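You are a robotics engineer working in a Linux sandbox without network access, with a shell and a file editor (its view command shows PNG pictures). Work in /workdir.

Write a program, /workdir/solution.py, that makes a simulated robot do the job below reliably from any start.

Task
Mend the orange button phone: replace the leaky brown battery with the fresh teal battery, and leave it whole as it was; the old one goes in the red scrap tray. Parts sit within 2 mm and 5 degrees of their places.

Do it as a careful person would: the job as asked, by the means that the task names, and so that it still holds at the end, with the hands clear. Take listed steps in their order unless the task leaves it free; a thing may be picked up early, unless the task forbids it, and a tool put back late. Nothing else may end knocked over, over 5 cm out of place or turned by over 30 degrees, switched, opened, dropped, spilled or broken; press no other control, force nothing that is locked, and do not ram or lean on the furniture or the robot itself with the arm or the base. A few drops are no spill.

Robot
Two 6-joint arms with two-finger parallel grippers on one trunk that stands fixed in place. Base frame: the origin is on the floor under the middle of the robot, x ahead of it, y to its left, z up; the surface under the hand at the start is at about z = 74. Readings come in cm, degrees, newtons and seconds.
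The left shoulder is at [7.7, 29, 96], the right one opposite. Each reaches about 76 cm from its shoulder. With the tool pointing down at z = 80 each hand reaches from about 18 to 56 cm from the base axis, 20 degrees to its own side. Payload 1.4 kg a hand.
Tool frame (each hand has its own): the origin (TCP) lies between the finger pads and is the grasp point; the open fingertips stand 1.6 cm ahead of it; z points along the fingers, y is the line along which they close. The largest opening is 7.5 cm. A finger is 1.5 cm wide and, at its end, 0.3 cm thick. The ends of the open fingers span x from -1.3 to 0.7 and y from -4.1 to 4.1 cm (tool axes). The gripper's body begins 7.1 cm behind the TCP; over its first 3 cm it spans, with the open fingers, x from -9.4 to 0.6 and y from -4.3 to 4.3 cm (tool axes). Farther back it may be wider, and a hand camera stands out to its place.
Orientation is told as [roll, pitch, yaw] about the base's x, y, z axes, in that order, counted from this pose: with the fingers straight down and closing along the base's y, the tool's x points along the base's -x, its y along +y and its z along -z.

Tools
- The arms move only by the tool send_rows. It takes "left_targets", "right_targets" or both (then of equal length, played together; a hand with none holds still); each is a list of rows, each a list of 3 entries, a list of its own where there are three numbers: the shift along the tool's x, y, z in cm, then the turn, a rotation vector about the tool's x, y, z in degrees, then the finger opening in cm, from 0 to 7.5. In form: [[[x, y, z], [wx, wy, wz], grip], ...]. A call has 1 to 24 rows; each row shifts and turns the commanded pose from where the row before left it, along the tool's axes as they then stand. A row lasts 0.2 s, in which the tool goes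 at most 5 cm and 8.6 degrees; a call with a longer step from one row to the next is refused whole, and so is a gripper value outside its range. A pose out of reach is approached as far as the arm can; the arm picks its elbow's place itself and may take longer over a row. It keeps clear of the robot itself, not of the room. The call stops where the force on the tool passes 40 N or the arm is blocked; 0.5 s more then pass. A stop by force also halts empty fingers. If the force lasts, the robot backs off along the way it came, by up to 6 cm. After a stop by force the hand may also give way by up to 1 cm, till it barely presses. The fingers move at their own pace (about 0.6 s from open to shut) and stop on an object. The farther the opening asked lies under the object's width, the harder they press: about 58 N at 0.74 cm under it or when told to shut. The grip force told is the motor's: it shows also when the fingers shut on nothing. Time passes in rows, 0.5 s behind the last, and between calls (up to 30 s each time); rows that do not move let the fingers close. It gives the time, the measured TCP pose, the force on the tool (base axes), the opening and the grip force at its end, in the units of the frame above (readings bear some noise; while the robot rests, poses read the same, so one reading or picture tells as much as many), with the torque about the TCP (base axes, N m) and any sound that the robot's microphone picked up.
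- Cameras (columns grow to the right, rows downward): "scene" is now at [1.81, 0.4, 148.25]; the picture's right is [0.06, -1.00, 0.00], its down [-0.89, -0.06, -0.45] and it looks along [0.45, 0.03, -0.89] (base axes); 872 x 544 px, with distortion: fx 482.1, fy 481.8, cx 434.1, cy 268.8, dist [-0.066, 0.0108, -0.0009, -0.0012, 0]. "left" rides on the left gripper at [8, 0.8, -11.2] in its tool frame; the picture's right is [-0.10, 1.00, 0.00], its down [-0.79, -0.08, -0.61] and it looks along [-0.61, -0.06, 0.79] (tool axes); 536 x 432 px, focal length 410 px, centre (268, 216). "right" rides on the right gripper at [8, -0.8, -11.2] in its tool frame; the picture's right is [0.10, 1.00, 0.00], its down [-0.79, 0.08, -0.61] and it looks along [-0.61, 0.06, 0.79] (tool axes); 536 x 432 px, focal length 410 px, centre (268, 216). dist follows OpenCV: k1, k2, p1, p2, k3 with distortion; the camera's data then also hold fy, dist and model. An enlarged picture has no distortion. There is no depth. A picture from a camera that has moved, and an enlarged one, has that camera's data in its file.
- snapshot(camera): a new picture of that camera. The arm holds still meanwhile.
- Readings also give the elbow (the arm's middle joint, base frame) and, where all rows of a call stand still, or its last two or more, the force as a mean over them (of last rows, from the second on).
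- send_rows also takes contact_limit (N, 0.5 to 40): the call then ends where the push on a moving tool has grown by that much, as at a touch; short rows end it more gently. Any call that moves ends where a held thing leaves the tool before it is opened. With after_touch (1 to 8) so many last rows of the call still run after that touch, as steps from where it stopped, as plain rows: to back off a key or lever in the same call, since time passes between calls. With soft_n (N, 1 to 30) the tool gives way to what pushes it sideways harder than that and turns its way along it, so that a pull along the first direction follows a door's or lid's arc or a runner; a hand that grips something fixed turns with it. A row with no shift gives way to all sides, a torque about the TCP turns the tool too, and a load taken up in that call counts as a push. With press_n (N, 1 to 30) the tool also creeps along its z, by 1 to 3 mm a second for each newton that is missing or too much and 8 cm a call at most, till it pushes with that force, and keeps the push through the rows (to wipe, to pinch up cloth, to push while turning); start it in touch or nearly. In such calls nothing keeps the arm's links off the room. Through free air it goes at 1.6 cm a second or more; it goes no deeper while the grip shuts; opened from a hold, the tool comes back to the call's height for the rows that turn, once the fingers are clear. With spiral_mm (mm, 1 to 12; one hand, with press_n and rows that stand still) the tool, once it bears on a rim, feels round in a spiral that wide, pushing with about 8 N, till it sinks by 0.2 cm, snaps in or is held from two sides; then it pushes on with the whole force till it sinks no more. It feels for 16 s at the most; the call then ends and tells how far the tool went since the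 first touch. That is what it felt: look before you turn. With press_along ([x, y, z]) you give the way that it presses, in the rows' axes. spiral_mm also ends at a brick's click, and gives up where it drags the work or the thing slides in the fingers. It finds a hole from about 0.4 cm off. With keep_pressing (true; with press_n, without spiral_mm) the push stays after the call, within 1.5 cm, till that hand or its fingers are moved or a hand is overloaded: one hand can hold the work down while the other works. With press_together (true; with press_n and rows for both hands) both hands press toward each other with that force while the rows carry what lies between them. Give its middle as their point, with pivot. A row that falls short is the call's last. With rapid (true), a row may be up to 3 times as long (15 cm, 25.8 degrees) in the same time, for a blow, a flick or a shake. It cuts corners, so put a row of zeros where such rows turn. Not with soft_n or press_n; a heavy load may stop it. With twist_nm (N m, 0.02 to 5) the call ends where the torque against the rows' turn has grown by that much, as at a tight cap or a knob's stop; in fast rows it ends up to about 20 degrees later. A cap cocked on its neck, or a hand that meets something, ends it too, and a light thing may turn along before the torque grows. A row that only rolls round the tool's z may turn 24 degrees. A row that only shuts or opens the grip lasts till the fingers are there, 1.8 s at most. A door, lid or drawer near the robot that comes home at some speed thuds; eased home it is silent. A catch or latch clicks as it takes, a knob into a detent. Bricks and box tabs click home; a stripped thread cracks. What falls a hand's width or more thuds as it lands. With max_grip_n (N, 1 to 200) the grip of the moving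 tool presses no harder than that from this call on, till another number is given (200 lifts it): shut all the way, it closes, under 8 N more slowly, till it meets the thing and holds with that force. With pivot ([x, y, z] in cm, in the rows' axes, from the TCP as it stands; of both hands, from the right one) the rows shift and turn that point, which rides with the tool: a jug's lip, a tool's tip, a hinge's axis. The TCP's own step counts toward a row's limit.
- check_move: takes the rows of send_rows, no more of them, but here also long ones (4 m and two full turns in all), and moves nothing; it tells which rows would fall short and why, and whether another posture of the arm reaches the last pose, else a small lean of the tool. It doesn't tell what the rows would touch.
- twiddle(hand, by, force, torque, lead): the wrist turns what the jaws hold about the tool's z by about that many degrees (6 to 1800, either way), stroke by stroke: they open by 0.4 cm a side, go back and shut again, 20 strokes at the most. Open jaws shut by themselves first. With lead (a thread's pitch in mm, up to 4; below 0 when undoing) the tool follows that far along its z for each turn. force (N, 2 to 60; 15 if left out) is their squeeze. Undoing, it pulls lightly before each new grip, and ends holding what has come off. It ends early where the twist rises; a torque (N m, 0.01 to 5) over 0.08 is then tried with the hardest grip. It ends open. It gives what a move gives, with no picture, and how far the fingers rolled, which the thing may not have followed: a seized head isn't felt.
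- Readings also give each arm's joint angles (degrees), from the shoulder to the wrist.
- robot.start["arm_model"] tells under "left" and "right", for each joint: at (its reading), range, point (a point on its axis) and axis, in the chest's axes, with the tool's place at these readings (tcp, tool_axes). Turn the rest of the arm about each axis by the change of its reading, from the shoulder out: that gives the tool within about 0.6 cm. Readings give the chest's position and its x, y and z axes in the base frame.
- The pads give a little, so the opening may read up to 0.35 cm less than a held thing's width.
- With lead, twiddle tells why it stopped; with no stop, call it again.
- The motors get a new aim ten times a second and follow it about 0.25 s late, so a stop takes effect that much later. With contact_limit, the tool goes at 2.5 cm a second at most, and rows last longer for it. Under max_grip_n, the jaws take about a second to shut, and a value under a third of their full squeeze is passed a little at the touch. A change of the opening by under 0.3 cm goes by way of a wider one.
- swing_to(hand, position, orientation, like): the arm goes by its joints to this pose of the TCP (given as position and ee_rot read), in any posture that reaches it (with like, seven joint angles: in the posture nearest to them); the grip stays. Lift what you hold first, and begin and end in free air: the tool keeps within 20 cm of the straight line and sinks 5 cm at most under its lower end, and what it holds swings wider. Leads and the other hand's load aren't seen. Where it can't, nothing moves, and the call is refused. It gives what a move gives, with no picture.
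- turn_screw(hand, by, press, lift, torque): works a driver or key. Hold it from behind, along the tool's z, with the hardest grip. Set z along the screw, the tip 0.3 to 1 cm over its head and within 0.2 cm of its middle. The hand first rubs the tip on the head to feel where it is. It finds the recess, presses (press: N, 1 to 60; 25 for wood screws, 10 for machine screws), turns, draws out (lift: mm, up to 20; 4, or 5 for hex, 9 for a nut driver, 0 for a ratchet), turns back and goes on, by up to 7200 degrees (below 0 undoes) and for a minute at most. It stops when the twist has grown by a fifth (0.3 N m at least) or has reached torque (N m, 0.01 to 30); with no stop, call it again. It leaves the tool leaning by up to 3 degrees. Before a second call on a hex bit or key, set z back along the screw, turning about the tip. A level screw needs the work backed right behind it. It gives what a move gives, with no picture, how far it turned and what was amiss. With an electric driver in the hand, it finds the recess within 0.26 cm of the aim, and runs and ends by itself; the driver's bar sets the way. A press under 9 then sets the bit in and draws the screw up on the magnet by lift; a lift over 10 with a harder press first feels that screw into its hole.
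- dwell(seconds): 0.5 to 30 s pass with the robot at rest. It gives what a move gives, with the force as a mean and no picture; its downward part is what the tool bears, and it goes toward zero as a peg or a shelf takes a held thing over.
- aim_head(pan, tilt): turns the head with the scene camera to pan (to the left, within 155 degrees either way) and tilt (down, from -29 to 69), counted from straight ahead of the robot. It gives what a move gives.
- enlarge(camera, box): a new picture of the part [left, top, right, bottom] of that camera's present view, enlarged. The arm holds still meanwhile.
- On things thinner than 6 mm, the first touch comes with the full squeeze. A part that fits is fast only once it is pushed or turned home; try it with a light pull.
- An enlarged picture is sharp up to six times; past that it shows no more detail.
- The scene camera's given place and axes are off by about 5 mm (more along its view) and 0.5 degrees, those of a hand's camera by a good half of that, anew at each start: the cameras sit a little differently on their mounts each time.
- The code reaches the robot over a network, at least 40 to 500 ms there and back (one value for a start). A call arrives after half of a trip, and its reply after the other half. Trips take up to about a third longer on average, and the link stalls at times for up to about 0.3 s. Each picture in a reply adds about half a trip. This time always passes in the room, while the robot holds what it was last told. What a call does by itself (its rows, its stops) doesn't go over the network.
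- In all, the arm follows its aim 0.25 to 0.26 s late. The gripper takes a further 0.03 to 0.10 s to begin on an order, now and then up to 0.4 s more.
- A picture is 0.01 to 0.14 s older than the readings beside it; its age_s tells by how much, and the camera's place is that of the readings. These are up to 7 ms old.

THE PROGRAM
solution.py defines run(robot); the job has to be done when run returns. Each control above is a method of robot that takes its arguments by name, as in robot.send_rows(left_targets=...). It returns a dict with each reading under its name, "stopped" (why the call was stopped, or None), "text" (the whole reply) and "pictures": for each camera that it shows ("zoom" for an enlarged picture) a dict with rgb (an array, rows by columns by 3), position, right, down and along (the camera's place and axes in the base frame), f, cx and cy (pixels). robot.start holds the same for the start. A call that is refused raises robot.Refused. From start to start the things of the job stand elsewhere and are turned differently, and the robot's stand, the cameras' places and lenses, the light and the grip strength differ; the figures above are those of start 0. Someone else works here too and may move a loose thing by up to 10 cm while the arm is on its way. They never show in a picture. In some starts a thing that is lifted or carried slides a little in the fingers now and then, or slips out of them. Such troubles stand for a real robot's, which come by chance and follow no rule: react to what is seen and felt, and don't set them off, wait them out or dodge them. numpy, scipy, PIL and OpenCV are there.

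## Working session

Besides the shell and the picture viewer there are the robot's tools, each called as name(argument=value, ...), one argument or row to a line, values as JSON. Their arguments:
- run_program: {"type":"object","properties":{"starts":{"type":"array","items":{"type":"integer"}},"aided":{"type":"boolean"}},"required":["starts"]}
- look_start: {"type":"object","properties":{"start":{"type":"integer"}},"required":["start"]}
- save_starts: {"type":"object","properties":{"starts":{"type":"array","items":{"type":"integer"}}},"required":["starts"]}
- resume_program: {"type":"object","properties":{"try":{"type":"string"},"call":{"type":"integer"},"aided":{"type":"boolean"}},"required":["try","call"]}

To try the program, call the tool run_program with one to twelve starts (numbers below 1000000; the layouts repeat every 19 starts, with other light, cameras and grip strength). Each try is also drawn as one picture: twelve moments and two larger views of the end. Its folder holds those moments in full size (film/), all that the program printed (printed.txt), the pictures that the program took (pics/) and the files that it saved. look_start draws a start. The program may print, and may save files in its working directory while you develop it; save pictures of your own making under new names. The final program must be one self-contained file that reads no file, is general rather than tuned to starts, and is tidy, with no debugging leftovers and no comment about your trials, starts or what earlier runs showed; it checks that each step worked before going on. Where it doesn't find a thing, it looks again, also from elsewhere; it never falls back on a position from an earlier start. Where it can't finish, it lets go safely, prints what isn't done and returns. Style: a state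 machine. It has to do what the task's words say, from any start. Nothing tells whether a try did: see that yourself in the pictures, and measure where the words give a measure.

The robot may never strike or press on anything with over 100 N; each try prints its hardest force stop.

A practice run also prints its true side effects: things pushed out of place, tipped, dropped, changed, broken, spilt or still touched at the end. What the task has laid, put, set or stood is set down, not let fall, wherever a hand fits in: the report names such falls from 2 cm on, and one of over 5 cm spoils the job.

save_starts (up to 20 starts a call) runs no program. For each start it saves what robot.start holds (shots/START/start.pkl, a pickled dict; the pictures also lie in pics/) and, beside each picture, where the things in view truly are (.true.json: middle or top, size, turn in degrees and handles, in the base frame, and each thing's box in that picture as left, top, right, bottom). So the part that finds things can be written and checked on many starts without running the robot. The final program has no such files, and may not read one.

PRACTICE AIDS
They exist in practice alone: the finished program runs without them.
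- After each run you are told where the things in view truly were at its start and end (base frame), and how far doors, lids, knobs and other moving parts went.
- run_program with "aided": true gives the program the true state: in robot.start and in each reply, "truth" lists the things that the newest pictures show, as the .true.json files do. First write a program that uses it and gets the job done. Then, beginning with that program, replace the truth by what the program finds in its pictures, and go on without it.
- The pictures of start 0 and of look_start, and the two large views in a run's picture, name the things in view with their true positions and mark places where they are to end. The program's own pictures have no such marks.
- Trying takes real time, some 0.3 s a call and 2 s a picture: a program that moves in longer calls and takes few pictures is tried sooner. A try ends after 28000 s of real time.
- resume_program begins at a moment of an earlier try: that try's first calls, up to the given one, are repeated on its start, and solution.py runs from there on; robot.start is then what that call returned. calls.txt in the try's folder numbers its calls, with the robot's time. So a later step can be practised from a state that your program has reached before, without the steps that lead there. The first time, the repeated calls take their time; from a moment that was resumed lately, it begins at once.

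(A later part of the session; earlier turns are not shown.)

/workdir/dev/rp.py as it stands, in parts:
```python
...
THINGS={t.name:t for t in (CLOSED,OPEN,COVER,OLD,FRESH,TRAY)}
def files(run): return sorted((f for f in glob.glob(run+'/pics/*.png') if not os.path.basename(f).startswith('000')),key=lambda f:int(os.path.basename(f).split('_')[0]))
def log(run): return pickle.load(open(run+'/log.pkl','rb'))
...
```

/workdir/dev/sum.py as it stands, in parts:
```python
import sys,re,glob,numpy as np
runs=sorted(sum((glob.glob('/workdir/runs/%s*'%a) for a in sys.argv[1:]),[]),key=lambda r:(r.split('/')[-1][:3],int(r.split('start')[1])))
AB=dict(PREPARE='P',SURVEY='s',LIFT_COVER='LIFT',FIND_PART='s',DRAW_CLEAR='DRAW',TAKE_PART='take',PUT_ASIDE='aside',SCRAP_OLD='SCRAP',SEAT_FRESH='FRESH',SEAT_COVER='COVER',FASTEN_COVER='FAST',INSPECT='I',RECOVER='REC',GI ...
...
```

run_program(
  starts=[5000,5001,5002,5003,5004,5005,5006,5007,5008,5009,5010,5011],
)

```text
start 5000: the program ran to its end; ended at 333 s after 205 calls; force stops 0; side effects: none; picture: runs/059_start5000/film.png
truly, at the start (base frame, cm): orange button phone middle [38.1, -11.9, 75.3], turned -75.0 degrees; fresh teal battery middle [39.3, -17.6, 75.6], turned -72.0 degrees; orange battery cover middle [36.4, -12.4, 75.7], turned -75.0 degrees; scrap top [37.7, 18.1, 74.4], turned -111.0 degrees; blue repair pad middle [34.5, -12.6, 74.6], turned -72.0 degrees; red scrap tray middle [37.7, 18.1, 75.5], turned -111.0 degrees; battery leaflet middle [63.7, -12.1, 87.3], turned -87.0 degrees
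truly, at the end (base frame, cm): orange button phone middle [38.0, -11.0, 75.3], turned -78.0 degrees; orange battery cover middle [36.2, -11.3, 75.7], turned -78.0 degrees; leaky brown battery middle [38.4, 18.3, 74.7], turned -90.0 degrees; scrap top [37.8, 18.1, 74.4], turned -112.0 degrees; red scrap tray middle [37.8, 18.1, 75.5], turned -112.0 degrees; blue repair pad middle [34.5, -12.6, 74.6], turned -72.0 degrees
PREPARE
SURVEY
LIFT_COVER
PUT_ASIDE
SURVEY
FIND_PART
TAKE_PART
SCRAP_OLD
SURVEY
FIND_PART
TAKE_PART
SEAT_FRESH
SURVEY
FIND_PART
TAKE_PART
SEAT_COVER
FASTEN_COVER
SURVEY
INSPECT
The phone has its fresh battery and is closed; the old battery is in the scrap tray.

start 5001: the program ran to its end; ended at 308 s after 208 calls; force stops 0; side effects: none; picture: runs/059_start5001/film.png
truly, at the start (base frame, cm): orange button phone middle [38.1, -7.1, 75.3], turned -136.0 degrees; fresh teal battery middle [38.9, -19.4, 75.6], turned -118.0 degrees; orange battery cover middle [36.8, -5.9, 75.7], turned -136.0 degrees; scrap top [45.0, 19.9, 74.4], turned -127.0 degrees; red scrap tray middle [45.0, 19.9, 75.5], turned -127.0 degrees; blue repair pad middle [39.1, -12.5, 74.6], turned -118.0 degrees; battery leaflet middle [69.5, -14.0, 87.3], turned -92.0 degrees
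truly, at the end (base frame, cm): orange button phone middle [37.6, -7.3, 75.3], turned -135.0 degrees; orange battery cover middle [36.3, -6.1, 75.7], turned -135.0 degrees; leaky brown battery middle [44.4, 20.0, 74.7], turned -87.0 degrees; scrap top [45.0, 19.9, 74.4], turned -127.0 degrees; red scrap tray middle [45.0, 19.9, 75.5], turned -127.0 degrees; blue repair pad middle [39.1, -12.5, 74.6], turned -118.0 degrees
PREPARE
SURVEY
LIFT_COVER
PUT_ASIDE
SURVEY
FIND_PART
TAKE_PART
SCRAP_OLD
SURVEY
FIND_PART
TAKE_PART
SEAT_FRESH
SURVEY
FIND_PART
TAKE_PART
SEAT_COVER
FASTEN_COVER
SURVEY
INSPECT
The phone has its fresh battery and is closed; the old battery is in the scrap tray.

start 5002: the program ran to its end; ended at 300 s after 219 calls; force stops 0; side effects: none; picture: runs/059_start5002/film.png
truly, at the start (base frame, cm): orange button phone middle [42.8, -4.7, 75.3], turned -71.0 degrees; fresh teal battery middle [47.5, -12.9, 75.6], turned -59.0 degrees; orange battery cover middle [41.1, -5.3, 75.7], turned -71.0 degrees; scrap top [48.6, 25.4, 74.4], turned -63.0 degrees; blue repair pad middle [41.7, -9.1, 74.6], turned -59.0 degrees; red scrap tray middle [48.6, 25.4, 75.5], turned -63.0 degrees
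truly, at the end (base frame, cm): orange button phone middle [42.8, -5.5, 75.3], turned -66.0 degrees; orange battery cover middle [41.1, -6.2, 75.7], turned -67.0 degrees; leaky brown battery middle [48.9, 25.2, 74.7], turned -91.0 degrees; scrap top [48.6, 25.4, 74.4], turned -63.0 degrees; red scrap tray middle [48.6, 25.4, 75.5], turned -63.0 degrees; blue repair pad middle [41.8, -9.1, 74.6], turned -59.0 degrees
PREPARE
SURVEY
LIFT_COVER
PUT_ASIDE
SURVEY
FIND_PART
TAKE_PART
SCRAP_OLD
SURVEY
FIND_PART
TAKE_PART
SEAT_FRESH
SURVEY
FIND_PART
TAKE_PART
SEAT_COVER
FASTEN_COVER
SURVEY
INSPECT
The phone has its fresh battery and is closed; the old battery is in the scrap tray.

start 5003: the program ran to its end; ended at 300 s after 198 calls; force stops 0; side effects: none; picture: runs/059_start5003/film.png
truly, at the start (base frame, cm): orange button phone middle [41.1, -11.3, 75.3], turned -71.0 degrees; fresh teal battery middle [49.3, -21.3, 75.6], turned -81.0 degrees; orange battery cover middle [39.4, -11.9, 75.7], turned -71.0 degrees; scrap top [33.2, 10.1, 74.4], turned -92.0 degrees; red scrap tray middle [33.2, 10.1, 75.5], turned -92.0 degrees; blue repair pad middle [45.4, -15.6, 74.6], turned -81.0 degrees; battery leaflet middle [73.1, -18.0, 87.3], turned -96.0 degrees
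truly, at the end (base frame, cm): orange button phone middle [41.2, -11.5, 75.3], turned -71.0 degrees; fresh teal battery middle [39.8, -12.1, 75.6], turned -71.0 degrees; orange battery cover middle [39.5, -12.1, 75.7], turned -71.0 degrees; leaky brown battery middle [34.0, 10.7, 74.7], turned -139.0 degrees; scrap top [33.2, 10.1, 74.4], turned -92.0 degrees; red scrap tray middle [33.2, 10.1, 75.5], turned -92.0 degrees; blue repair pad middle [45.4, -15.6, 74.6], turned -81.0 degrees
PREPARE
SURVEY
LIFT_COVER
PUT_ASIDE
SURVEY
FIND_PART
TAKE_PART
SCRAP_OLD
SURVEY
FIND_PART
TAKE_PART
SEAT_FRESH
SURVEY
FIND_PART
TAKE_PART
SEAT_COVER
FASTEN_COVER
SURVEY
INSPECT
The phone has its fresh battery and is closed; the old battery is in the scrap tray.

start 5004: the program ran to its end; ended at 247 s after 215 calls; force stops 0; side effects: none; picture: runs/059_start5004/film.png
truly, at the start (base frame, cm): orange button phone middle [50.0, -6.2, 75.3], turned -100.0 degrees; fresh teal battery middle [45.8, -14.0, 75.6], turned -113.0 degrees; orange battery cover middle [48.2, -5.9, 75.7], turned -100.0 degrees; scrap top [58.2, 16.9, 74.4], turned -97.0 degrees; blue repair pad middle [45.5, -7.1, 74.6], turned -113.0 degrees; red scrap tray middle [58.2, 16.9, 75.5], turned -97.0 degrees
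truly, at the end (base frame, cm): orange button phone middle [50.1, -6.1, 75.3], turned -97.0 degrees; orange battery cover middle [48.3, -5.8, 75.7], turned -96.0 degrees; leaky brown battery middle [59.5, 18.6, 74.7], turned -93.0 degrees; scrap top [58.2, 16.9, 74.4], turned -96.0 degrees; blue repair pad middle [45.5, -7.1, 74.6], turned -113.0 degrees; red scrap tray middle [58.2, 16.9, 75.5], turned -96.0 degrees
PREPARE
SURVEY
LIFT_COVER
PUT_ASIDE
SURVEY
FIND_PART
TAKE_PART
SCRAP_OLD
SURVEY
FIND_PART
TAKE_PART
SEAT_FRESH
SURVEY
FIND_PART
TAKE_PART
SEAT_COVER
FASTEN_COVER
SURVEY
INSPECT
The phone has its fresh battery and is closed; the old battery is in the scrap tray.

start 5005: the program ran to its end; ended at 212 s after 198 calls; force stops 0; side effects: none; picture: runs/059_start5005/film.png
truly, at the start (base frame, cm): orange button phone middle [31.0, -16.6, 75.3], turned -128.0 degrees; fresh teal battery middle [29.8, -29.6, 75.6], turned -125.0 degrees; orange battery cover middle [29.6, -15.5, 75.7], turned -128.0 degrees; scrap top [26.4, 6.1, 74.4], turned -55.0 degrees; red scrap tray middle [26.4, 6.1, 75.5], turned -55.0 degrees; blue repair pad middle [30.8, -22.8, 74.6], turned -125.0 degrees; battery leaflet middle [65.6, -15.9, 87.3], turned -85.0 degrees
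truly, at the end (base frame, cm): orange button phone middle [30.9, -16.6, 75.3], turned -127.0 degrees; orange battery cover middle [29.5, -15.5, 75.7], turned -127.0 degrees; leaky brown battery middle [26.2, 5.3, 74.7], turned -93.0 degrees; scrap top [26.4, 6.1, 74.4], turned -55.0 degrees; blue repair pad middle [30.8, -22.8, 74.6], turned -125.0 degrees; red scrap tray middle [26.4, 6.1, 75.5], turned -55.0 degrees
PREPARE
SURVEY
LIFT_COVER
PUT_ASIDE
SURVEY
FIND_PART
TAKE_PART
SCRAP_OLD
SURVEY
FIND_PART
TAKE_PART
SEAT_FRESH
SURVEY
FIND_PART
TAKE_PART
SEAT_COVER
FASTEN_COVER
SURVEY
INSPECT
The phone has its fresh battery and is closed; the old battery is in the scrap tray.

start 5006: the program ran to its end; ended at 298 s after 241 calls; force stops 0; side effects: none; picture: runs/059_start5006/film.png
truly, at the start (base frame, cm): orange button phone middle [38.0, -1.7, 75.3], turned -85.0 degrees; fresh teal battery middle [45.1, -8.6, 75.6], turned -75.0 degrees; orange battery cover middle [36.2, -1.9, 75.7], turned -85.0 degrees; scrap top [25.4, 19.5, 74.4], turned -71.0 degrees; red scrap tray middle [25.4, 19.5, 75.5], turned -71.0 degrees; blue repair pad middle [40.6, -3.4, 74.6], turned -75.0 degrees; battery leaflet middle [68.6, -6.1, 87.3], turned -84.0 degrees
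truly, at the end (base frame, cm): orange button phone middle [37.7, -0.4, 75.3], turned -89.0 degrees; orange battery cover middle [35.9, -0.4, 75.7], turned -89.0 degrees; leaky brown battery middle [25.9, 18.5, 74.7], turned -139.0 degrees; scrap top [25.4, 19.5, 74.4], turned -71.0 degrees; red scrap tray middle [25.4, 19.5, 75.5], turned -71.0 degrees; blue repair pad middle [40.6, -3.4, 74.6], turned -75.0 degrees
PREPARE
SURVEY
LIFT_COVER
PUT_ASIDE
SURVEY
FIND_PART
TAKE_PART
SCRAP_OLD
SURVEY
FIND_PART
TAKE_PART
SEAT_FRESH
SURVEY
FIND_PART
TAKE_PART
  trouble: the cover has moved
RECOVER
SURVEY
FIND_PART
TAKE_PART
SEAT_COVER
FASTEN_COVER
SURVEY
INSPECT
The phone has its fresh battery and is closed; the old battery is in the scrap tray.

start 5007: the program ran to its end; ended at 224 s after 194 calls; force stops 0; side effects: none; picture: runs/059_start5007/film.png
truly, at the start (base frame, cm): orange button phone middle [39.6, -19.3, 75.3], turned -81.0 degrees; fresh teal battery middle [49.0, -25.5, 75.6], turned -75.0 degrees; orange battery cover middle [37.8, -19.6, 75.7], turned -81.0 degrees; scrap top [38.9, 5.0, 74.4], turned -103.0 degrees; red scrap tray middle [38.9, 5.0, 75.5], turned -103.0 degrees; blue repair pad middle [44.5, -20.3, 74.6], turned -75.0 degrees
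truly, at the end (base frame, cm): orange button phone middle [39.7, -21.3, 75.3], turned -78.0 degrees; fresh teal battery middle [38.3, -21.6, 75.6], turned -79.0 degrees; orange battery cover middle [38.0, -21.6, 75.7], turned -78.0 degrees; leaky brown battery middle [39.0, 5.9, 74.7], turned -139.0 degrees; scrap top [38.9, 5.0, 74.4], turned -103.0 degrees; blue repair pad middle [44.5, -20.3, 74.6], turned -75.0 degrees; red scrap tray middle [38.9, 5.0, 75.5], turned -103.0 degrees
PREPARE
SURVEY
LIFT_COVER
PUT_ASIDE
SURVEY
FIND_PART
TAKE_PART
SCRAP_OLD
SURVEY
FIND_PART
TAKE_PART
SEAT_FRESH
SURVEY
FIND_PART
TAKE_PART
SEAT_COVER
FASTEN_COVER
SURVEY
INSPECT
The phone has its fresh battery and is closed; the old battery is in the scrap tray.

start 5008: the program ran to its end; ended at 240 s after 194 calls; force stops 0; side effects: none; picture: runs/059_start5008/film.png
truly, at the start (base frame, cm): orange button phone middle [42.0, -8.7, 75.3], turned -114.0 degrees; fresh teal battery middle [41.6, -16.2, 75.6], turned -105.0 degrees; orange battery cover middle [40.4, -8.0, 75.7], turned -114.0 degrees; scrap top [40.6, 16.3, 74.4], turned -84.0 degrees; red scrap tray middle [40.6, 16.3, 75.5], turned -84.0 degrees; blue repair pad middle [40.3, -9.5, 74.6], turned -105.0 degrees; battery leaflet middle [66.7, -10.3, 87.3], turned -92.0 degrees
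truly, at the end (base frame, cm): orange button phone middle [41.9, -7.7, 75.3], turned -115.0 degrees; fresh teal battery middle [40.5, -7.1, 75.6], turned -115.0 degrees; orange battery cover middle [40.3, -7.0, 75.7], turned -115.0 degrees; leaky brown battery middle [41.0, 14.0, 74.7], turned 114.0 degrees; scrap top [40.6, 16.3, 74.4], turned -84.0 degrees; red scrap tray middle [40.6, 16.3, 75.5], turned -84.0 degrees; blue repair pad middle [40.3, -9.4, 74.6], turned -105.0 degrees
PREPARE
SURVEY
LIFT_COVER
PUT_ASIDE
SURVEY
FIND_PART
TAKE_PART
SCRAP_OLD
  trouble: the old battery left the fingers
RECOVER
SURVEY
FIND_PART
TAKE_PART
SEAT_FRESH
SURVEY
FIND_PART
TAKE_PART
SEAT_COVER
FASTEN_COVER
SURVEY
INSPECT
The phone has its fresh battery and is closed; the old battery is in the scrap tray.

start 5009: the program ran to its end; ended at 250 s after 194 calls; force stops 0; side effects: none; picture: runs/059_start5009/film.png
truly, at the start (base frame, cm): orange button phone middle [32.2, -8.9, 75.3], turned -65.0 degrees; fresh teal battery middle [36.8, -15.3, 75.6], turned -53.0 degrees; orange battery cover middle [30.5, -9.6, 75.7], turned -65.0 degrees; scrap top [32.8, 11.9, 74.4], turned -97.0 degrees; blue repair pad middle [30.6, -12.2, 74.6], turned -53.0 degrees; red scrap tray middle [32.8, 11.9, 75.5], turned -97.0 degrees; battery leaflet middle [58.5, -16.9, 87.3], turned -93.0 degrees
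truly, at the end (base frame, cm): orange button phone middle [31.7, -9.4, 75.3], turned -60.0 degrees; fresh teal battery middle [30.4, -10.1, 75.6], turned -60.0 degrees; orange battery cover middle [30.1, -10.3, 75.7], turned -60.0 degrees; leaky brown battery middle [33.4, 11.6, 74.7], turned -139.0 degrees; scrap top [32.8, 11.9, 74.4], turned -97.0 degrees; blue repair pad middle [30.6, -12.2, 74.6], turned -53.0 degrees; red scrap tray middle [32.8, 11.9, 75.5], turned -97.0 degrees; battery leaflet middle [58.5, -16.9, 87.3], turned -93.0 degrees
PREPARE
SURVEY
LIFT_COVER
PUT_ASIDE
SURVEY
FIND_PART
TAKE_PART
SCRAP_OLD
SURVEY
FIND_PART
TAKE_PART
SEAT_FRESH
SURVEY
FIND_PART
TAKE_PART
SEAT_COVER
FASTEN_COVER
SURVEY
INSPECT
The phone has its fresh battery and is closed; the old battery is in the scrap tray.

start 5010: the program ran to its end; ended at 247 s after 217 calls; force stops 0; side effects: none; picture: runs/059_start5010/film.png
truly, at the start (base frame, cm): orange button phone middle [43.5, 9.7, 75.3], turned -76.0 degrees; fresh teal battery middle [45.6, -1.4, 75.6], turned -87.0 degrees; orange battery cover middle [41.7, 9.2, 75.7], turned -76.0 degrees; scrap top [23.7, 26.4, 74.4], turned -87.0 degrees; red scrap tray middle [23.7, 26.4, 75.5], turned -87.0 degrees; blue repair pad middle [42.3, 4.6, 74.6], turned -87.0 degrees; battery leaflet middle [67.4, -11.3, 87.3], turned -90.0 degrees
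truly, at the end (base frame, cm): orange button phone middle [43.6, 9.1, 75.3], turned -76.0 degrees; fresh teal battery middle [42.2, 8.7, 75.6], turned -76.0 degrees; orange battery cover middle [41.9, 8.7, 75.7], turned -75.0 degrees; leaky brown battery middle [26.6, 26.7, 74.7], turned -88.0 degrees; scrap top [23.7, 26.4, 74.4], turned -87.0 degrees; red scrap tray middle [23.7, 26.4, 75.5], turned -87.0 degrees; blue repair pad middle [42.3, 4.6, 74.6], turned -87.0 degrees
PREPARE
SURVEY
LIFT_COVER
PUT_ASIDE
SURVEY
FIND_PART
TAKE_PART
SCRAP_OLD
SURVEY
FIND_PART
TAKE_PART
SEAT_FRESH
SURVEY
FIND_PART
TAKE_PART
SEAT_COVER
FASTEN_COVER
SURVEY
INSPECT
The phone has its fresh battery and is closed; the old battery is in the scrap tray.

start 5011: the program ran to its end; ended at 305 s after 201 calls; force stops 0; side effects: none; picture: runs/059_start5011/film.png
truly, at the start (base frame, cm): orange button phone middle [34.5, -15.7, 75.3], turned -84.0 degrees; fresh teal battery middle [39.6, -26.2, 75.6], turned -98.0 degrees; orange battery cover middle [32.8, -15.9, 75.7], turned -84.0 degrees; scrap top [35.6, 10.1, 74.4], turned -84.0 degrees; blue repair pad middle [37.5, -19.6, 74.6], turned -98.0 degrees; red scrap tray middle [35.6, 10.1, 75.5], turned -84.0 degrees; battery leaflet middle [62.9, -25.4, 87.3], turned -88.0 degrees
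truly, at the end (base frame, cm): orange button phone middle [33.7, -14.7, 75.3], turned -84.0 degrees; fresh teal battery middle [32.2, -14.9, 75.6], turned -84.0 degrees; orange battery cover middle [31.9, -14.9, 75.7], turned -84.0 degrees; leaky brown battery middle [36.4, 9.3, 74.7], turned -136.0 degrees; scrap top [35.6, 10.1, 74.4], turned -84.0 degrees; blue repair pad middle [37.5, -19.7, 74.6], turned -98.0 degrees; red scrap tray middle [35.6, 10.1, 75.5], turned -84.0 degrees; battery leaflet middle [62.9, -25.4, 87.3], turned -88.0 degrees
PREPARE
SURVEY
LIFT_COVER
PUT_ASIDE
SURVEY
FIND_PART
TAKE_PART
SCRAP_OLD
SURVEY
FIND_PART
TAKE_PART
SEAT_FRESH
SURVEY
FIND_PART
TAKE_PART
SEAT_COVER
FASTEN_COVER
SURVEY
INSPECT
The phone has its fresh battery and is closed; the old battery is in the scrap tray.
```

```bash
cd /workdir; cp solution.py v/solution_059.py; ls runs/059_start5000/pics | tail -32 | tr '\n' ' '; echo; tail -5 runs/059_start5000/calls.txt | cut -c1-200; cat > dev/proof.py <<'EOF'
import glob,sys,os,cv2,numpy as np
runs=sorted(sum((glob.glob('/workdir/runs/%s*'%a) for a in sys.argv[1:]),[])); tiles=[]
for run in runs:
    fs=sorted(glob.glob(run+'/pics/*.png'),key=lambda f:int(os.path.basename(f).split('_')[0]))
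    hand=lambda f:'left' in os.path.basename(f) or 'right' in os.path.basename(f)
    i=max(k for k,f in enumerate(fs) if hand(f))
    while hand(fs[i-1]): i-=1
    zoom=[f for f in fs if 'zoom' in f][-1]; scene=[f for f in fs if 'scene' in f and 'zoom' not in f][-1]
    a=cv2.resize(cv2.imread(fs[i])[:300,118:418],(220,220)); b=cv2.imread(zoom); h,w=b.shape[:2]; b=cv2.resize(b[:,(w-h)//2:(w+h)//2],(220,220),interpolation=cv2.INTER_AREA)
    c=cv2.resize(cv2.imread(scene)[110:440,190:640],(300,220),interpolation=cv2.INTER_AREA)
    t=np.hstack([a,b,c]); cv2.putText(t,run.split('start')[1],(3,18),0,0.6,(255,255,255),2); tiles.append(t)
if len(tiles)%2: tiles.append(tiles[0]*0)
cv2.imwrite('/workdir/v/proof.jpg',np.vstack([np.hstack(tiles[i:i+2]) for i in range(0,len(tiles),2)]))
EOF
python3 dev/proof.py 059
```

```text
203_right.json 203_right.png 206_right.json 206_right.png 208_right.json 208_right.png 211_right.json 211_right.png 212_right.json 212_right.png 213_right.json 213_right.png 215_right.json 215_right.png 217_right.json 217_right.png 219_right.json 219_right.png 220_right.json 220_right.png 222_right.json 222_right.png 224_right.json 224_right.png 227_right.json 227_right.png 234_scene.json 234_scene.png 236_scene.json 236_scene.png 237_zoom.json 237_zoom.png 
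201 328.8 s aim_head
202 329.3 s snapshot
203 331.2 s aim_head
204 331.7 s snapshot
205 332.7 s enlarge
```

View /workdir/v/proof.jpg

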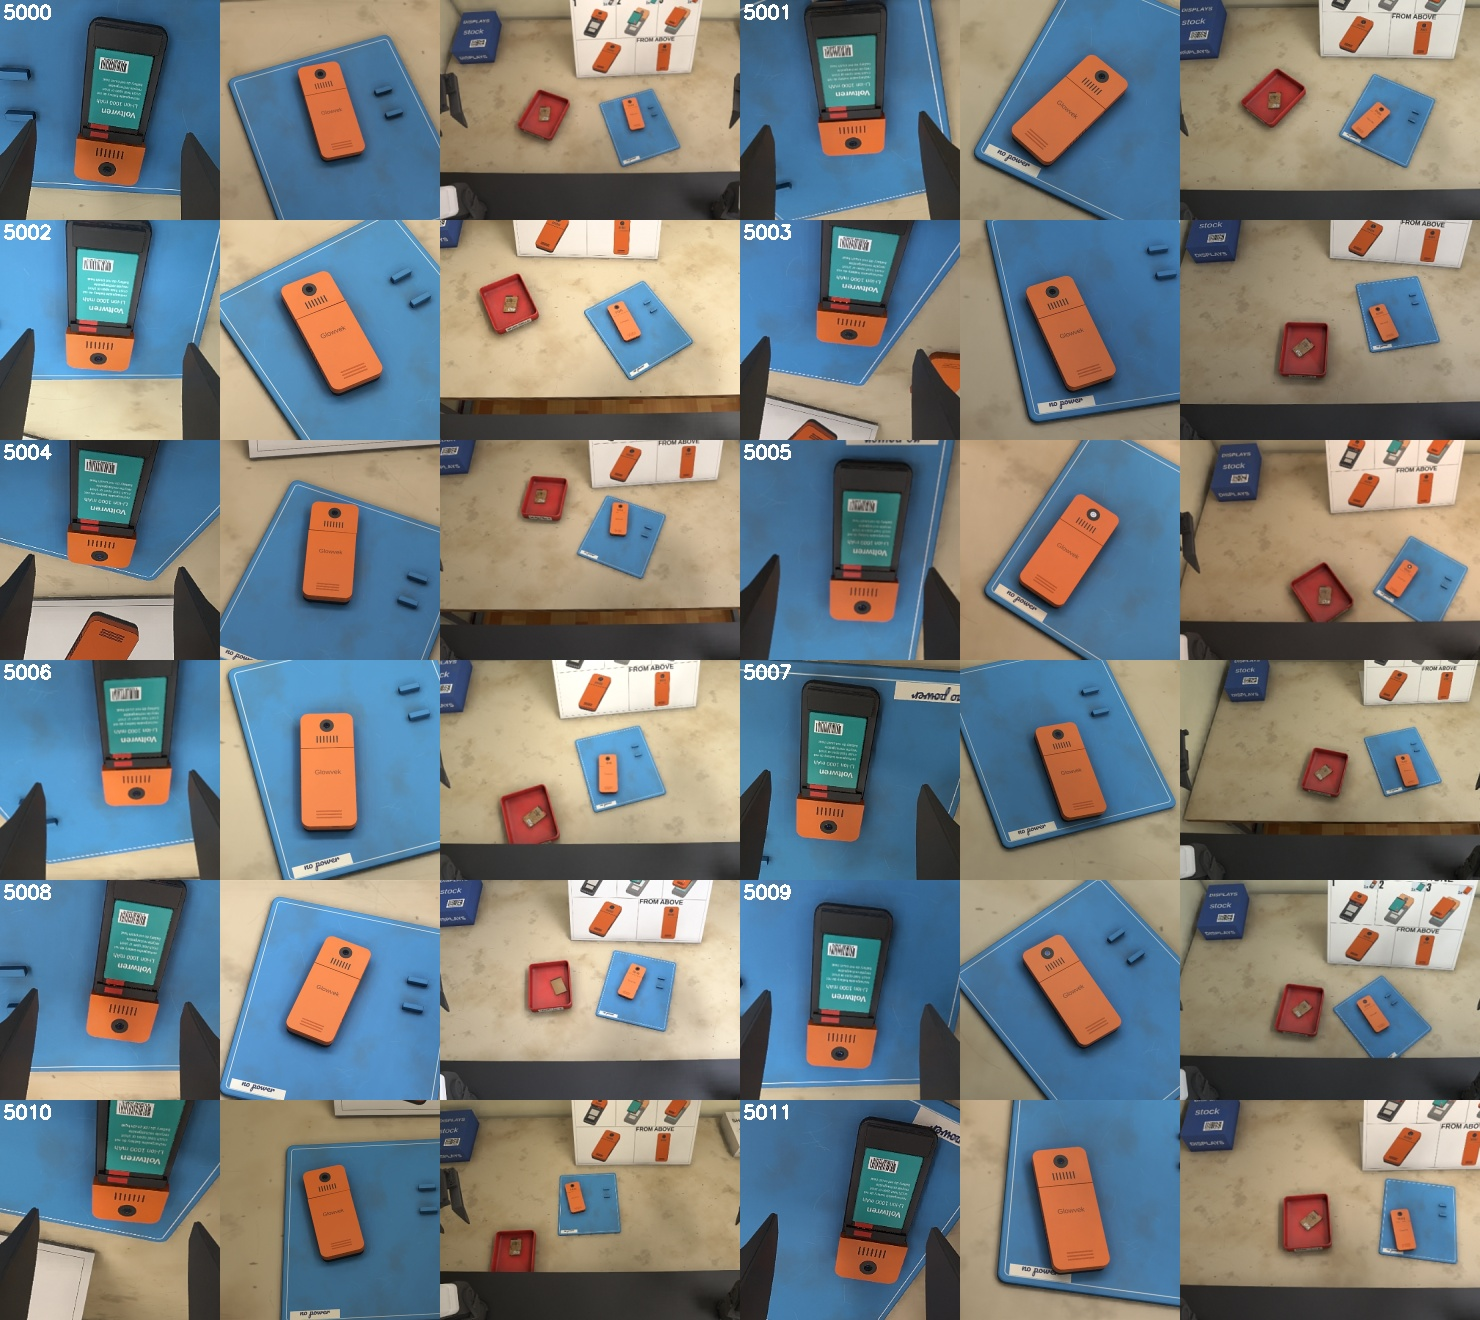

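```bash
cd /workdir && md5sum solution.py v/solution_059.py && wc -l solution.py && grep -n -i -E "open\(|pickle|truth|debug|imwrite|\.save" solution.py | head
```

```text
1a5edd18f2706cfd32c3f7722c131dd5  solution.py
1a5edd18f2706cfd32c3f7722c131dd5  v/solution_059.py
1405 solution.py
468:    """Whether a supposed cover is in truth the upper part of the phone."""
```

run_program(
  starts=[5012,5013,5014,5015,5016,5017,5018,5019,5020,5021,5022,5023],
)

```text
start 5012: the program ran to its end; ended at 192 s after 102 calls; force stops 0; side effects: none; picture: runs/060_start5012/film.png
truly, at the start (base frame, cm): orange button phone middle [40.7, -4.9, 75.3], turned -104.0 degrees; fresh teal battery middle [39.6, -15.9, 75.6], turned -103.0 degrees; orange battery cover middle [39.0, -4.5, 75.7], turned -104.0 degrees; scrap top [28.8, 18.3, 74.4], turned -67.0 degrees; red scrap tray middle [28.8, 18.3, 75.5], turned -67.0 degrees; blue repair pad middle [38.1, -9.1, 74.6], turned -103.0 degrees; battery leaflet middle [65.6, -21.7, 87.3], turned -88.0 degrees
truly, at the end (base frame, cm): orange button phone middle [40.7, -4.9, 75.3], turned -104.0 degrees; fresh teal battery middle [39.6, -15.9, 75.6], turned -103.0 degrees; orange battery cover middle [39.0, -4.5, 75.7], turned -104.0 degrees; scrap top [28.8, 18.3, 74.4], turned -67.0 degrees; red scrap tray middle [28.8, 18.3, 75.5], turned -67.0 degrees; blue repair pad middle [38.1, -9.1, 74.6], turned -103.0 degrees; battery leaflet middle [65.6, -21.7, 87.3], turned -88.0 degrees
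PREPARE
SURVEY
LIFT_COVER
  trouble: the closed phone has moved
RECOVER
SURVEY
LIFT_COVER
  trouble: the closed phone has moved
RECOVER
SURVEY
LIFT_COVER
  trouble: the closed phone has moved
RECOVER
SURVEY
LIFT_COVER
  trouble: the closed phone has moved
RECOVER
SURVEY
LIFT_COVER
  trouble: the closed phone has moved
RECOVER
SURVEY
LIFT_COVER
  trouble: the closed phone has moved
RECOVER
SURVEY
LIFT_COVER
  trouble: the closed phone has moved
RECOVER
SURVEY
LIFT_COVER
  trouble: the closed phone has moved
GIVE_UP
Not done: the old battery is not in its place, the fresh battery is not in its place, the cover is not in its place

start 5013: the program ran to its end; ended at 470 s after 337 calls; force stops 0; side effects: none; picture: runs/060_start5013/film.png
truly, at the start (base frame, cm): orange button phone middle [38.1, -6.4, 75.3], turned -121.0 degrees; fresh teal battery middle [42.1, -16.7, 75.6], turned -107.0 degrees; orange battery cover middle [36.6, -5.5, 75.7], turned -121.0 degrees; scrap top [45.4, 14.2, 74.4], turned -58.0 degrees; red scrap tray middle [45.4, 14.2, 75.5], turned -58.0 degrees; blue repair pad middle [41.0, -9.9, 74.6], turned -107.0 degrees; battery leaflet middle [73.2, -12.9, 87.3], turned -97.0 degrees
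truly, at the end (base frame, cm): orange button phone middle [37.6, -5.8, 75.3], turned -126.0 degrees; orange battery cover middle [36.2, -4.8, 75.7], turned -126.0 degrees; leaky brown battery middle [45.0, 14.0, 74.7], turned -91.0 degrees; scrap top [45.4, 14.2, 74.4], turned -58.0 degrees; blue repair pad middle [41.0, -10.0, 74.6], turned -107.0 degrees; red scrap tray middle [45.4, 14.2, 75.5], turned -58.0 degrees
PREPARE
SURVEY
LIFT_COVER
PUT_ASIDE
SURVEY
FIND_PART
TAKE_PART
SCRAP_OLD
SURVEY
FIND_PART
TAKE_PART
SEAT_FRESH
SURVEY
FIND_PART
TAKE_PART
SEAT_COVER
FASTEN_COVER
SURVEY
FIND_PART
TAKE_PART
PUT_ASIDE
SURVEY
FIND_PART
TAKE_PART
  trouble: the right hand does not see the cover
RECOVER
SURVEY
FIND_PART
TAKE_PART
SEAT_COVER
FASTEN_COVER
SURVEY
INSPECT
The phone has its fresh battery and is closed; the old battery is in the scrap tray.

start 5014: the program ran to its end; ended at 271 s after 212 calls; force stops 0; side effects: none; picture: runs/060_start5014/film.png
truly, at the start (base frame, cm): orange button phone middle [37.3, -4.2, 75.3], turned -113.0 degrees; fresh teal battery middle [39.4, -13.2, 75.6], turned -122.0 degrees; orange battery cover middle [35.6, -3.5, 75.7], turned -113.0 degrees; scrap top [35.1, 17.3, 74.4], turned -87.0 degrees; red scrap tray middle [35.1, 17.3, 75.5], turned -87.0 degrees; blue repair pad middle [40.2, -6.3, 74.6], turned -122.0 degrees; battery leaflet middle [68.5, -5.6, 87.3], turned -85.0 degrees
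truly, at the end (base frame, cm): orange button phone middle [37.3, -3.0, 75.3], turned -114.0 degrees; orange battery cover middle [35.6, -2.3, 75.7], turned -114.0 degrees; leaky brown battery middle [35.6, 17.2, 74.7], turned -89.0 degrees; scrap top [35.1, 17.3, 74.4], turned -87.0 degrees; red scrap tray middle [35.1, 17.3, 75.5], turned -87.0 degrees; blue repair pad middle [40.2, -6.3, 74.6], turned -122.0 degrees
PREPARE
SURVEY
LIFT_COVER
PUT_ASIDE
SURVEY
FIND_PART
TAKE_PART
SCRAP_OLD
SURVEY
FIND_PART
TAKE_PART
SEAT_FRESH
SURVEY
FIND_PART
TAKE_PART
SEAT_COVER
FASTEN_COVER
SURVEY
INSPECT
The phone has its fresh battery and is closed; the old battery is in the scrap tray.

start 5015: the program ran to its end; ended at 237 s after 199 calls; force stops 0; side effects: none; picture: runs/060_start5015/film.png
truly, at the start (base frame, cm): orange button phone middle [41.6, -17.7, 75.3], turned -97.0 degrees; fresh teal battery middle [41.4, -25.3, 75.6], turned -107.0 degrees; orange battery cover middle [39.8, -17.5, 75.7], turned -97.0 degrees; scrap top [35.8, 15.9, 74.4], turned -72.0 degrees; blue repair pad middle [40.4, -18.5, 74.6], turned -107.0 degrees; red scrap tray middle [35.8, 15.9, 75.5], turned -72.0 degrees; battery leaflet middle [68.1, -9.5, 87.3], turned -94.0 degrees
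truly, at the end (base frame, cm): orange button phone middle [42.0, -18.3, 75.3], turned -91.0 degrees; orange battery cover middle [40.2, -18.2, 75.7], turned -91.0 degrees; leaky brown battery middle [36.5, 16.2, 74.7], turned -41.0 degrees; scrap top [35.8, 15.9, 74.4], turned -72.0 degrees; red scrap tray middle [35.8, 15.9, 75.5], turned -72.0 degrees; blue repair pad middle [40.4, -18.5, 74.6], turned -107.0 degrees
PREPARE
SURVEY
LIFT_COVER
PUT_ASIDE
SURVEY
FIND_PART
TAKE_PART
SCRAP_OLD
SURVEY
FIND_PART
TAKE_PART
SEAT_FRESH
SURVEY
FIND_PART
TAKE_PART
SEAT_COVER
FASTEN_COVER
SURVEY
INSPECT
The phone has its fresh battery and is closed; the old battery is in the scrap tray.

start 5016: the program ran to its end; ended at 326 s after 283 calls; force stops 0; side effects: none; picture: runs/060_start5016/film.png
truly, at the start (base frame, cm): orange button phone middle [37.4, -5.7, 75.3], turned -124.0 degrees; fresh teal battery middle [38.5, -13.6, 75.6], turned -122.0 degrees; orange battery cover middle [35.9, -4.7, 75.7], turned -124.0 degrees; scrap top [33.9, 23.1, 74.4], turned -90.0 degrees; blue repair pad middle [39.2, -6.7, 74.6], turned -122.0 degrees; red scrap tray middle [33.9, 23.1, 75.5], turned -90.0 degrees; battery leaflet middle [71.4, -16.7, 87.3], turned -77.0 degrees
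truly, at the end (base frame, cm): orange button phone middle [40.0, -7.5, 75.3], turned -123.0 degrees; fresh teal battery middle [38.8, -6.8, 75.6], turned -123.0 degrees; orange battery cover middle [38.5, -6.5, 75.7], turned -123.0 degrees; leaky brown battery middle [34.9, 23.3, 74.7], turned -91.0 degrees; scrap top [33.9, 23.1, 74.4], turned -91.0 degrees; red scrap tray middle [33.9, 23.1, 75.5], turned -91.0 degrees; blue repair pad middle [39.2, -6.7, 74.6], turned -122.0 degrees
PREPARE
SURVEY
LIFT_COVER
PUT_ASIDE
SURVEY
FIND_PART
TAKE_PART
SCRAP_OLD
SURVEY
FIND_PART
TAKE_PART
  trouble: the open phone has moved
RECOVER
SURVEY
FIND_PART
TAKE_PART
SEAT_FRESH
SURVEY
FIND_PART
TAKE_PART
SEAT_COVER
  trouble: the cover left the fingers
RECOVER
SURVEY
FIND_PART
DRAW_CLEAR
SURVEY
FIND_PART
TAKE_PART
SEAT_COVER
FASTEN_COVER
SURVEY
INSPECT
The phone has its fresh battery and is closed; the old battery is in the scrap tray.

start 5017: the program ran to its end; ended at 302 s after 199 calls; force stops 0; side effects: none; picture: runs/060_start5017/film.png
truly, at the start (base frame, cm): orange button phone middle [37.1, -4.2, 75.3], turned -127.0 degrees; fresh teal battery middle [37.8, -16.9, 75.6], turned -115.0 degrees; orange battery cover middle [35.7, -3.2, 75.7], turned -127.0 degrees; scrap top [27.7, 19.2, 74.4], turned -91.0 degrees; red scrap tray middle [27.7, 19.2, 75.5], turned -91.0 degrees; blue repair pad middle [37.7, -10.0, 74.6], turned -115.0 degrees; battery leaflet middle [69.7, -0.2, 87.3], turned -95.0 degrees
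truly, at the end (base frame, cm): orange button phone middle [37.5, -3.0, 75.3], turned -127.0 degrees; orange battery cover middle [36.0, -1.9, 75.7], turned -127.0 degrees; leaky brown battery middle [28.2, 17.9, 74.7], turned -114.0 degrees; scrap top [27.7, 19.2, 74.4], turned -91.0 degrees; red scrap tray middle [27.7, 19.2, 75.5], turned -91.0 degrees; blue repair pad middle [37.7, -10.0, 74.6], turned -115.0 degrees
PREPARE
SURVEY
LIFT_COVER
PUT_ASIDE
SURVEY
FIND_PART
TAKE_PART
SCRAP_OLD
SURVEY
FIND_PART
TAKE_PART
SEAT_FRESH
SURVEY
FIND_PART
TAKE_PART
SEAT_COVER
FASTEN_COVER
SURVEY
INSPECT
The phone has its fresh battery and is closed; the old battery is in the scrap tray.

start 5018: the program ran to its end; ended at 254 s after 217 calls; force stops 0; side effects: none; picture: runs/060_start5018/film.png
truly, at the start (base frame, cm): orange button phone middle [42.8, -2.8, 75.3], turned -113.0 degrees; fresh teal battery middle [46.6, -13.8, 75.6], turned -98.0 degrees; orange battery cover middle [41.2, -2.1, 75.7], turned -113.0 degrees; scrap top [56.4, 14.7, 74.4], turned -77.0 degrees; blue repair pad middle [44.5, -7.2, 74.6], turned -98.0 degrees; red scrap tray middle [56.4, 14.7, 75.5], turned -77.0 degrees
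truly, at the end (base frame, cm): orange button phone middle [42.9, -2.8, 75.3], turned -113.0 degrees; orange battery cover middle [41.3, -2.1, 75.7], turned -113.0 degrees; leaky brown battery middle [56.5, 14.5, 74.7], turned -92.0 degrees; scrap top [56.4, 14.7, 74.4], turned -77.0 degrees; blue repair pad middle [44.5, -7.2, 74.6], turned -98.0 degrees; red scrap tray middle [56.4, 14.7, 75.5], turned -77.0 degrees
PREPARE
SURVEY
LIFT_COVER
PUT_ASIDE
SURVEY
FIND_PART
TAKE_PART
SCRAP_OLD
SURVEY
FIND_PART
TAKE_PART
SEAT_FRESH
SURVEY
FIND_PART
TAKE_PART
SEAT_COVER
FASTEN_COVER
SURVEY
INSPECT
The phone has its fresh battery and is closed; the old battery is in the scrap tray.

start 5019: the program ran to its end; ended at 231 s after 199 calls; force stops 0; side effects: none; picture: runs/060_start5019/film.png
truly, at the start (base frame, cm): orange button phone middle [38.1, -11.9, 75.3], turned -75.0 degrees; fresh teal battery middle [39.3, -17.6, 75.6], turned -72.0 degrees; orange battery cover middle [36.4, -12.4, 75.7], turned -75.0 degrees; scrap top [37.7, 18.1, 74.4], turned -111.0 degrees; blue repair pad middle [34.5, -12.6, 74.6], turned -72.0 degrees; red scrap tray middle [37.7, 18.1, 75.5], turned -111.0 degrees; battery leaflet middle [63.7, -12.1, 87.3], turned -87.0 degrees
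truly, at the end (base frame, cm): orange button phone middle [37.7, -12.0, 75.3], turned -76.0 degrees; orange battery cover middle [35.9, -12.5, 75.7], turned -76.0 degrees; leaky brown battery middle [37.7, 16.3, 74.7], turned -39.0 degrees; scrap top [37.7, 18.1, 74.4], turned -112.0 degrees; red scrap tray middle [37.7, 18.1, 75.5], turned -112.0 degrees; blue repair pad middle [34.5, -12.6, 74.6], turned -72.0 degrees
PREPARE
SURVEY
LIFT_COVER
PUT_ASIDE
SURVEY
FIND_PART
TAKE_PART
SCRAP_OLD
SURVEY
FIND_PART
TAKE_PART
SEAT_FRESH
SURVEY
FIND_PART
TAKE_PART
SEAT_COVER
FASTEN_COVER
SURVEY
INSPECT
The phone has its fresh battery and is closed; the old battery is in the scrap tray.

start 5020: the program ran to its end; ended at 248 s after 221 calls; force stops 0; side effects: none; picture: runs/060_start5020/film.png
truly, at the start (base frame, cm): orange button phone middle [38.1, -7.1, 75.3], turned -136.0 degrees; fresh teal battery middle [38.9, -19.4, 75.6], turned -118.0 degrees; orange battery cover middle [36.8, -5.9, 75.7], turned -136.0 degrees; blue repair pad middle [39.1, -12.5, 74.6], turned -118.0 degrees; red scrap tray middle [45.0, 19.9, 75.5], turned -127.0 degrees; battery leaflet middle [69.5, -14.0, 87.3], turned -92.0 degrees
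truly, at the end (base frame, cm): orange button phone middle [38.6, -6.4, 75.3], turned -141.0 degrees; orange battery cover middle [37.4, -5.0, 75.7], turned -141.0 degrees; leaky brown battery middle [45.9, 19.8, 74.7], turned -87.0 degrees; scrap top [45.0, 19.9, 74.4], turned -127.0 degrees; red scrap tray middle [45.0, 19.9, 75.5], turned -127.0 degrees; blue repair pad middle [39.1, -12.5, 74.6], turned -118.0 degrees
PREPARE
SURVEY
LIFT_COVER
PUT_ASIDE
SURVEY
FIND_PART
TAKE_PART
SCRAP_OLD
SURVEY
FIND_PART
TAKE_PART
SEAT_FRESH
SURVEY
FIND_PART
TAKE_PART
SEAT_COVER
FASTEN_COVER
SURVEY
INSPECT
The phone has its fresh battery and is closed; the old battery is in the scrap tray.

start 5021: the program ran to its end; ended at 260 s after 220 calls; force stops 0; side effects: none; picture: runs/060_start5021/film.png
truly, at the start (base frame, cm): orange button phone middle [42.8, -4.7, 75.3], turned -71.0 degrees; fresh teal battery middle [47.5, -12.9, 75.6], turned -59.0 degrees; orange battery cover middle [41.1, -5.3, 75.7], turned -71.0 degrees; blue repair pad middle [41.7, -9.1, 74.6], turned -59.0 degrees; red scrap tray middle [48.6, 25.4, 75.5], turned -63.0 degrees
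truly, at the end (base frame, cm): orange button phone middle [43.4, -6.4, 75.3], turned -65.0 degrees; orange battery cover middle [41.7, -7.2, 75.7], turned -65.0 degrees; leaky brown battery middle [49.9, 26.3, 74.7], turned -91.0 degrees; scrap top [48.6, 25.4, 74.4], turned -63.0 degrees; red scrap tray middle [48.6, 25.4, 75.5], turned -63.0 degrees; blue repair pad middle [41.8, -9.1, 74.6], turned -59.0 degrees
PREPARE
SURVEY
LIFT_COVER
PUT_ASIDE
SURVEY
FIND_PART
TAKE_PART
SCRAP_OLD
SURVEY
FIND_PART
TAKE_PART
SEAT_FRESH
SURVEY
FIND_PART
TAKE_PART
SEAT_COVER
FASTEN_COVER
SURVEY
INSPECT
The phone has its fresh battery and is closed; the old battery is in the scrap tray.

start 5022: the program ran to its end; ended at 257 s after 198 calls; force stops 0; side effects: none; picture: runs/060_start5022/film.png
truly, at the start (base frame, cm): orange button phone middle [41.1, -11.3, 75.3], turned -71.0 degrees; fresh teal battery middle [49.3, -21.3, 75.6], turned -81.0 degrees; orange battery cover middle [39.4, -11.9, 75.7], turned -71.0 degrees; scrap top [33.2, 10.1, 74.4], turned -92.0 degrees; red scrap tray middle [33.2, 10.1, 75.5], turned -92.0 degrees; blue repair pad middle [45.4, -15.6, 74.6], turned -81.0 degrees
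truly, at the end (base frame, cm): orange button phone middle [40.7, -11.6, 75.3], turned -70.0 degrees; fresh teal battery middle [39.3, -12.1, 75.6], turned -70.0 degrees; orange battery cover middle [39.0, -12.2, 75.7], turned -70.0 degrees; leaky brown battery middle [34.1, 9.6, 74.7], turned -139.0 degrees; scrap top [33.2, 10.1, 74.4], turned -92.0 degrees; red scrap tray middle [33.2, 10.1, 75.5], turned -92.0 degrees; blue repair pad middle [45.4, -15.6, 74.6], turned -81.0 degrees
PREPARE
SURVEY
LIFT_COVER
PUT_ASIDE
SURVEY
FIND_PART
TAKE_PART
SCRAP_OLD
SURVEY
FIND_PART
TAKE_PART
SEAT_FRESH
SURVEY
FIND_PART
TAKE_PART
SEAT_COVER
FASTEN_COVER
SURVEY
INSPECT
The phone has its fresh battery and is closed; the old battery is in the scrap tray.

start 5023: the program ran to its end; ended at 254 s after 198 calls; force stops 0; side effects: none; picture: runs/060_start5023/film.png
truly, at the start (base frame, cm): orange button phone middle [50.0, -6.2, 75.3], turned -100.0 degrees; fresh teal battery middle [45.8, -14.0, 75.6], turned -113.0 degrees; orange battery cover middle [48.2, -5.9, 75.7], turned -100.0 degrees; scrap top [58.2, 16.9, 74.4], turned -97.0 degrees; blue repair pad middle [45.5, -7.1, 74.6], turned -113.0 degrees; red scrap tray middle [58.2, 16.9, 75.5], turned -97.0 degrees; battery leaflet middle [74.2, -17.9, 87.3], turned -85.0 degrees
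truly, at the end (base frame, cm): orange button phone middle [49.9, -6.5, 75.3], turned -97.0 degrees; orange battery cover middle [48.1, -6.3, 75.7], turned -97.0 degrees; leaky brown battery middle [60.0, 17.3, 74.7], turned -93.0 degrees; scrap top [58.2, 16.9, 74.4], turned -97.0 degrees; blue repair pad middle [45.5, -7.1, 74.6], turned -113.0 degrees; red scrap tray middle [58.2, 16.9, 75.5], turned -97.0 degrees
PREPARE
SURVEY
LIFT_COVER
PUT_ASIDE
SURVEY
FIND_PART
TAKE_PART
SCRAP_OLD
SURVEY
FIND_PART
TAKE_PART
SEAT_FRESH
SURVEY
FIND_PART
TAKE_PART
SEAT_COVER
FASTEN_COVER
SURVEY
INSPECT
The phone has its fresh battery and is closed; the old battery is in the scrap tray.
```

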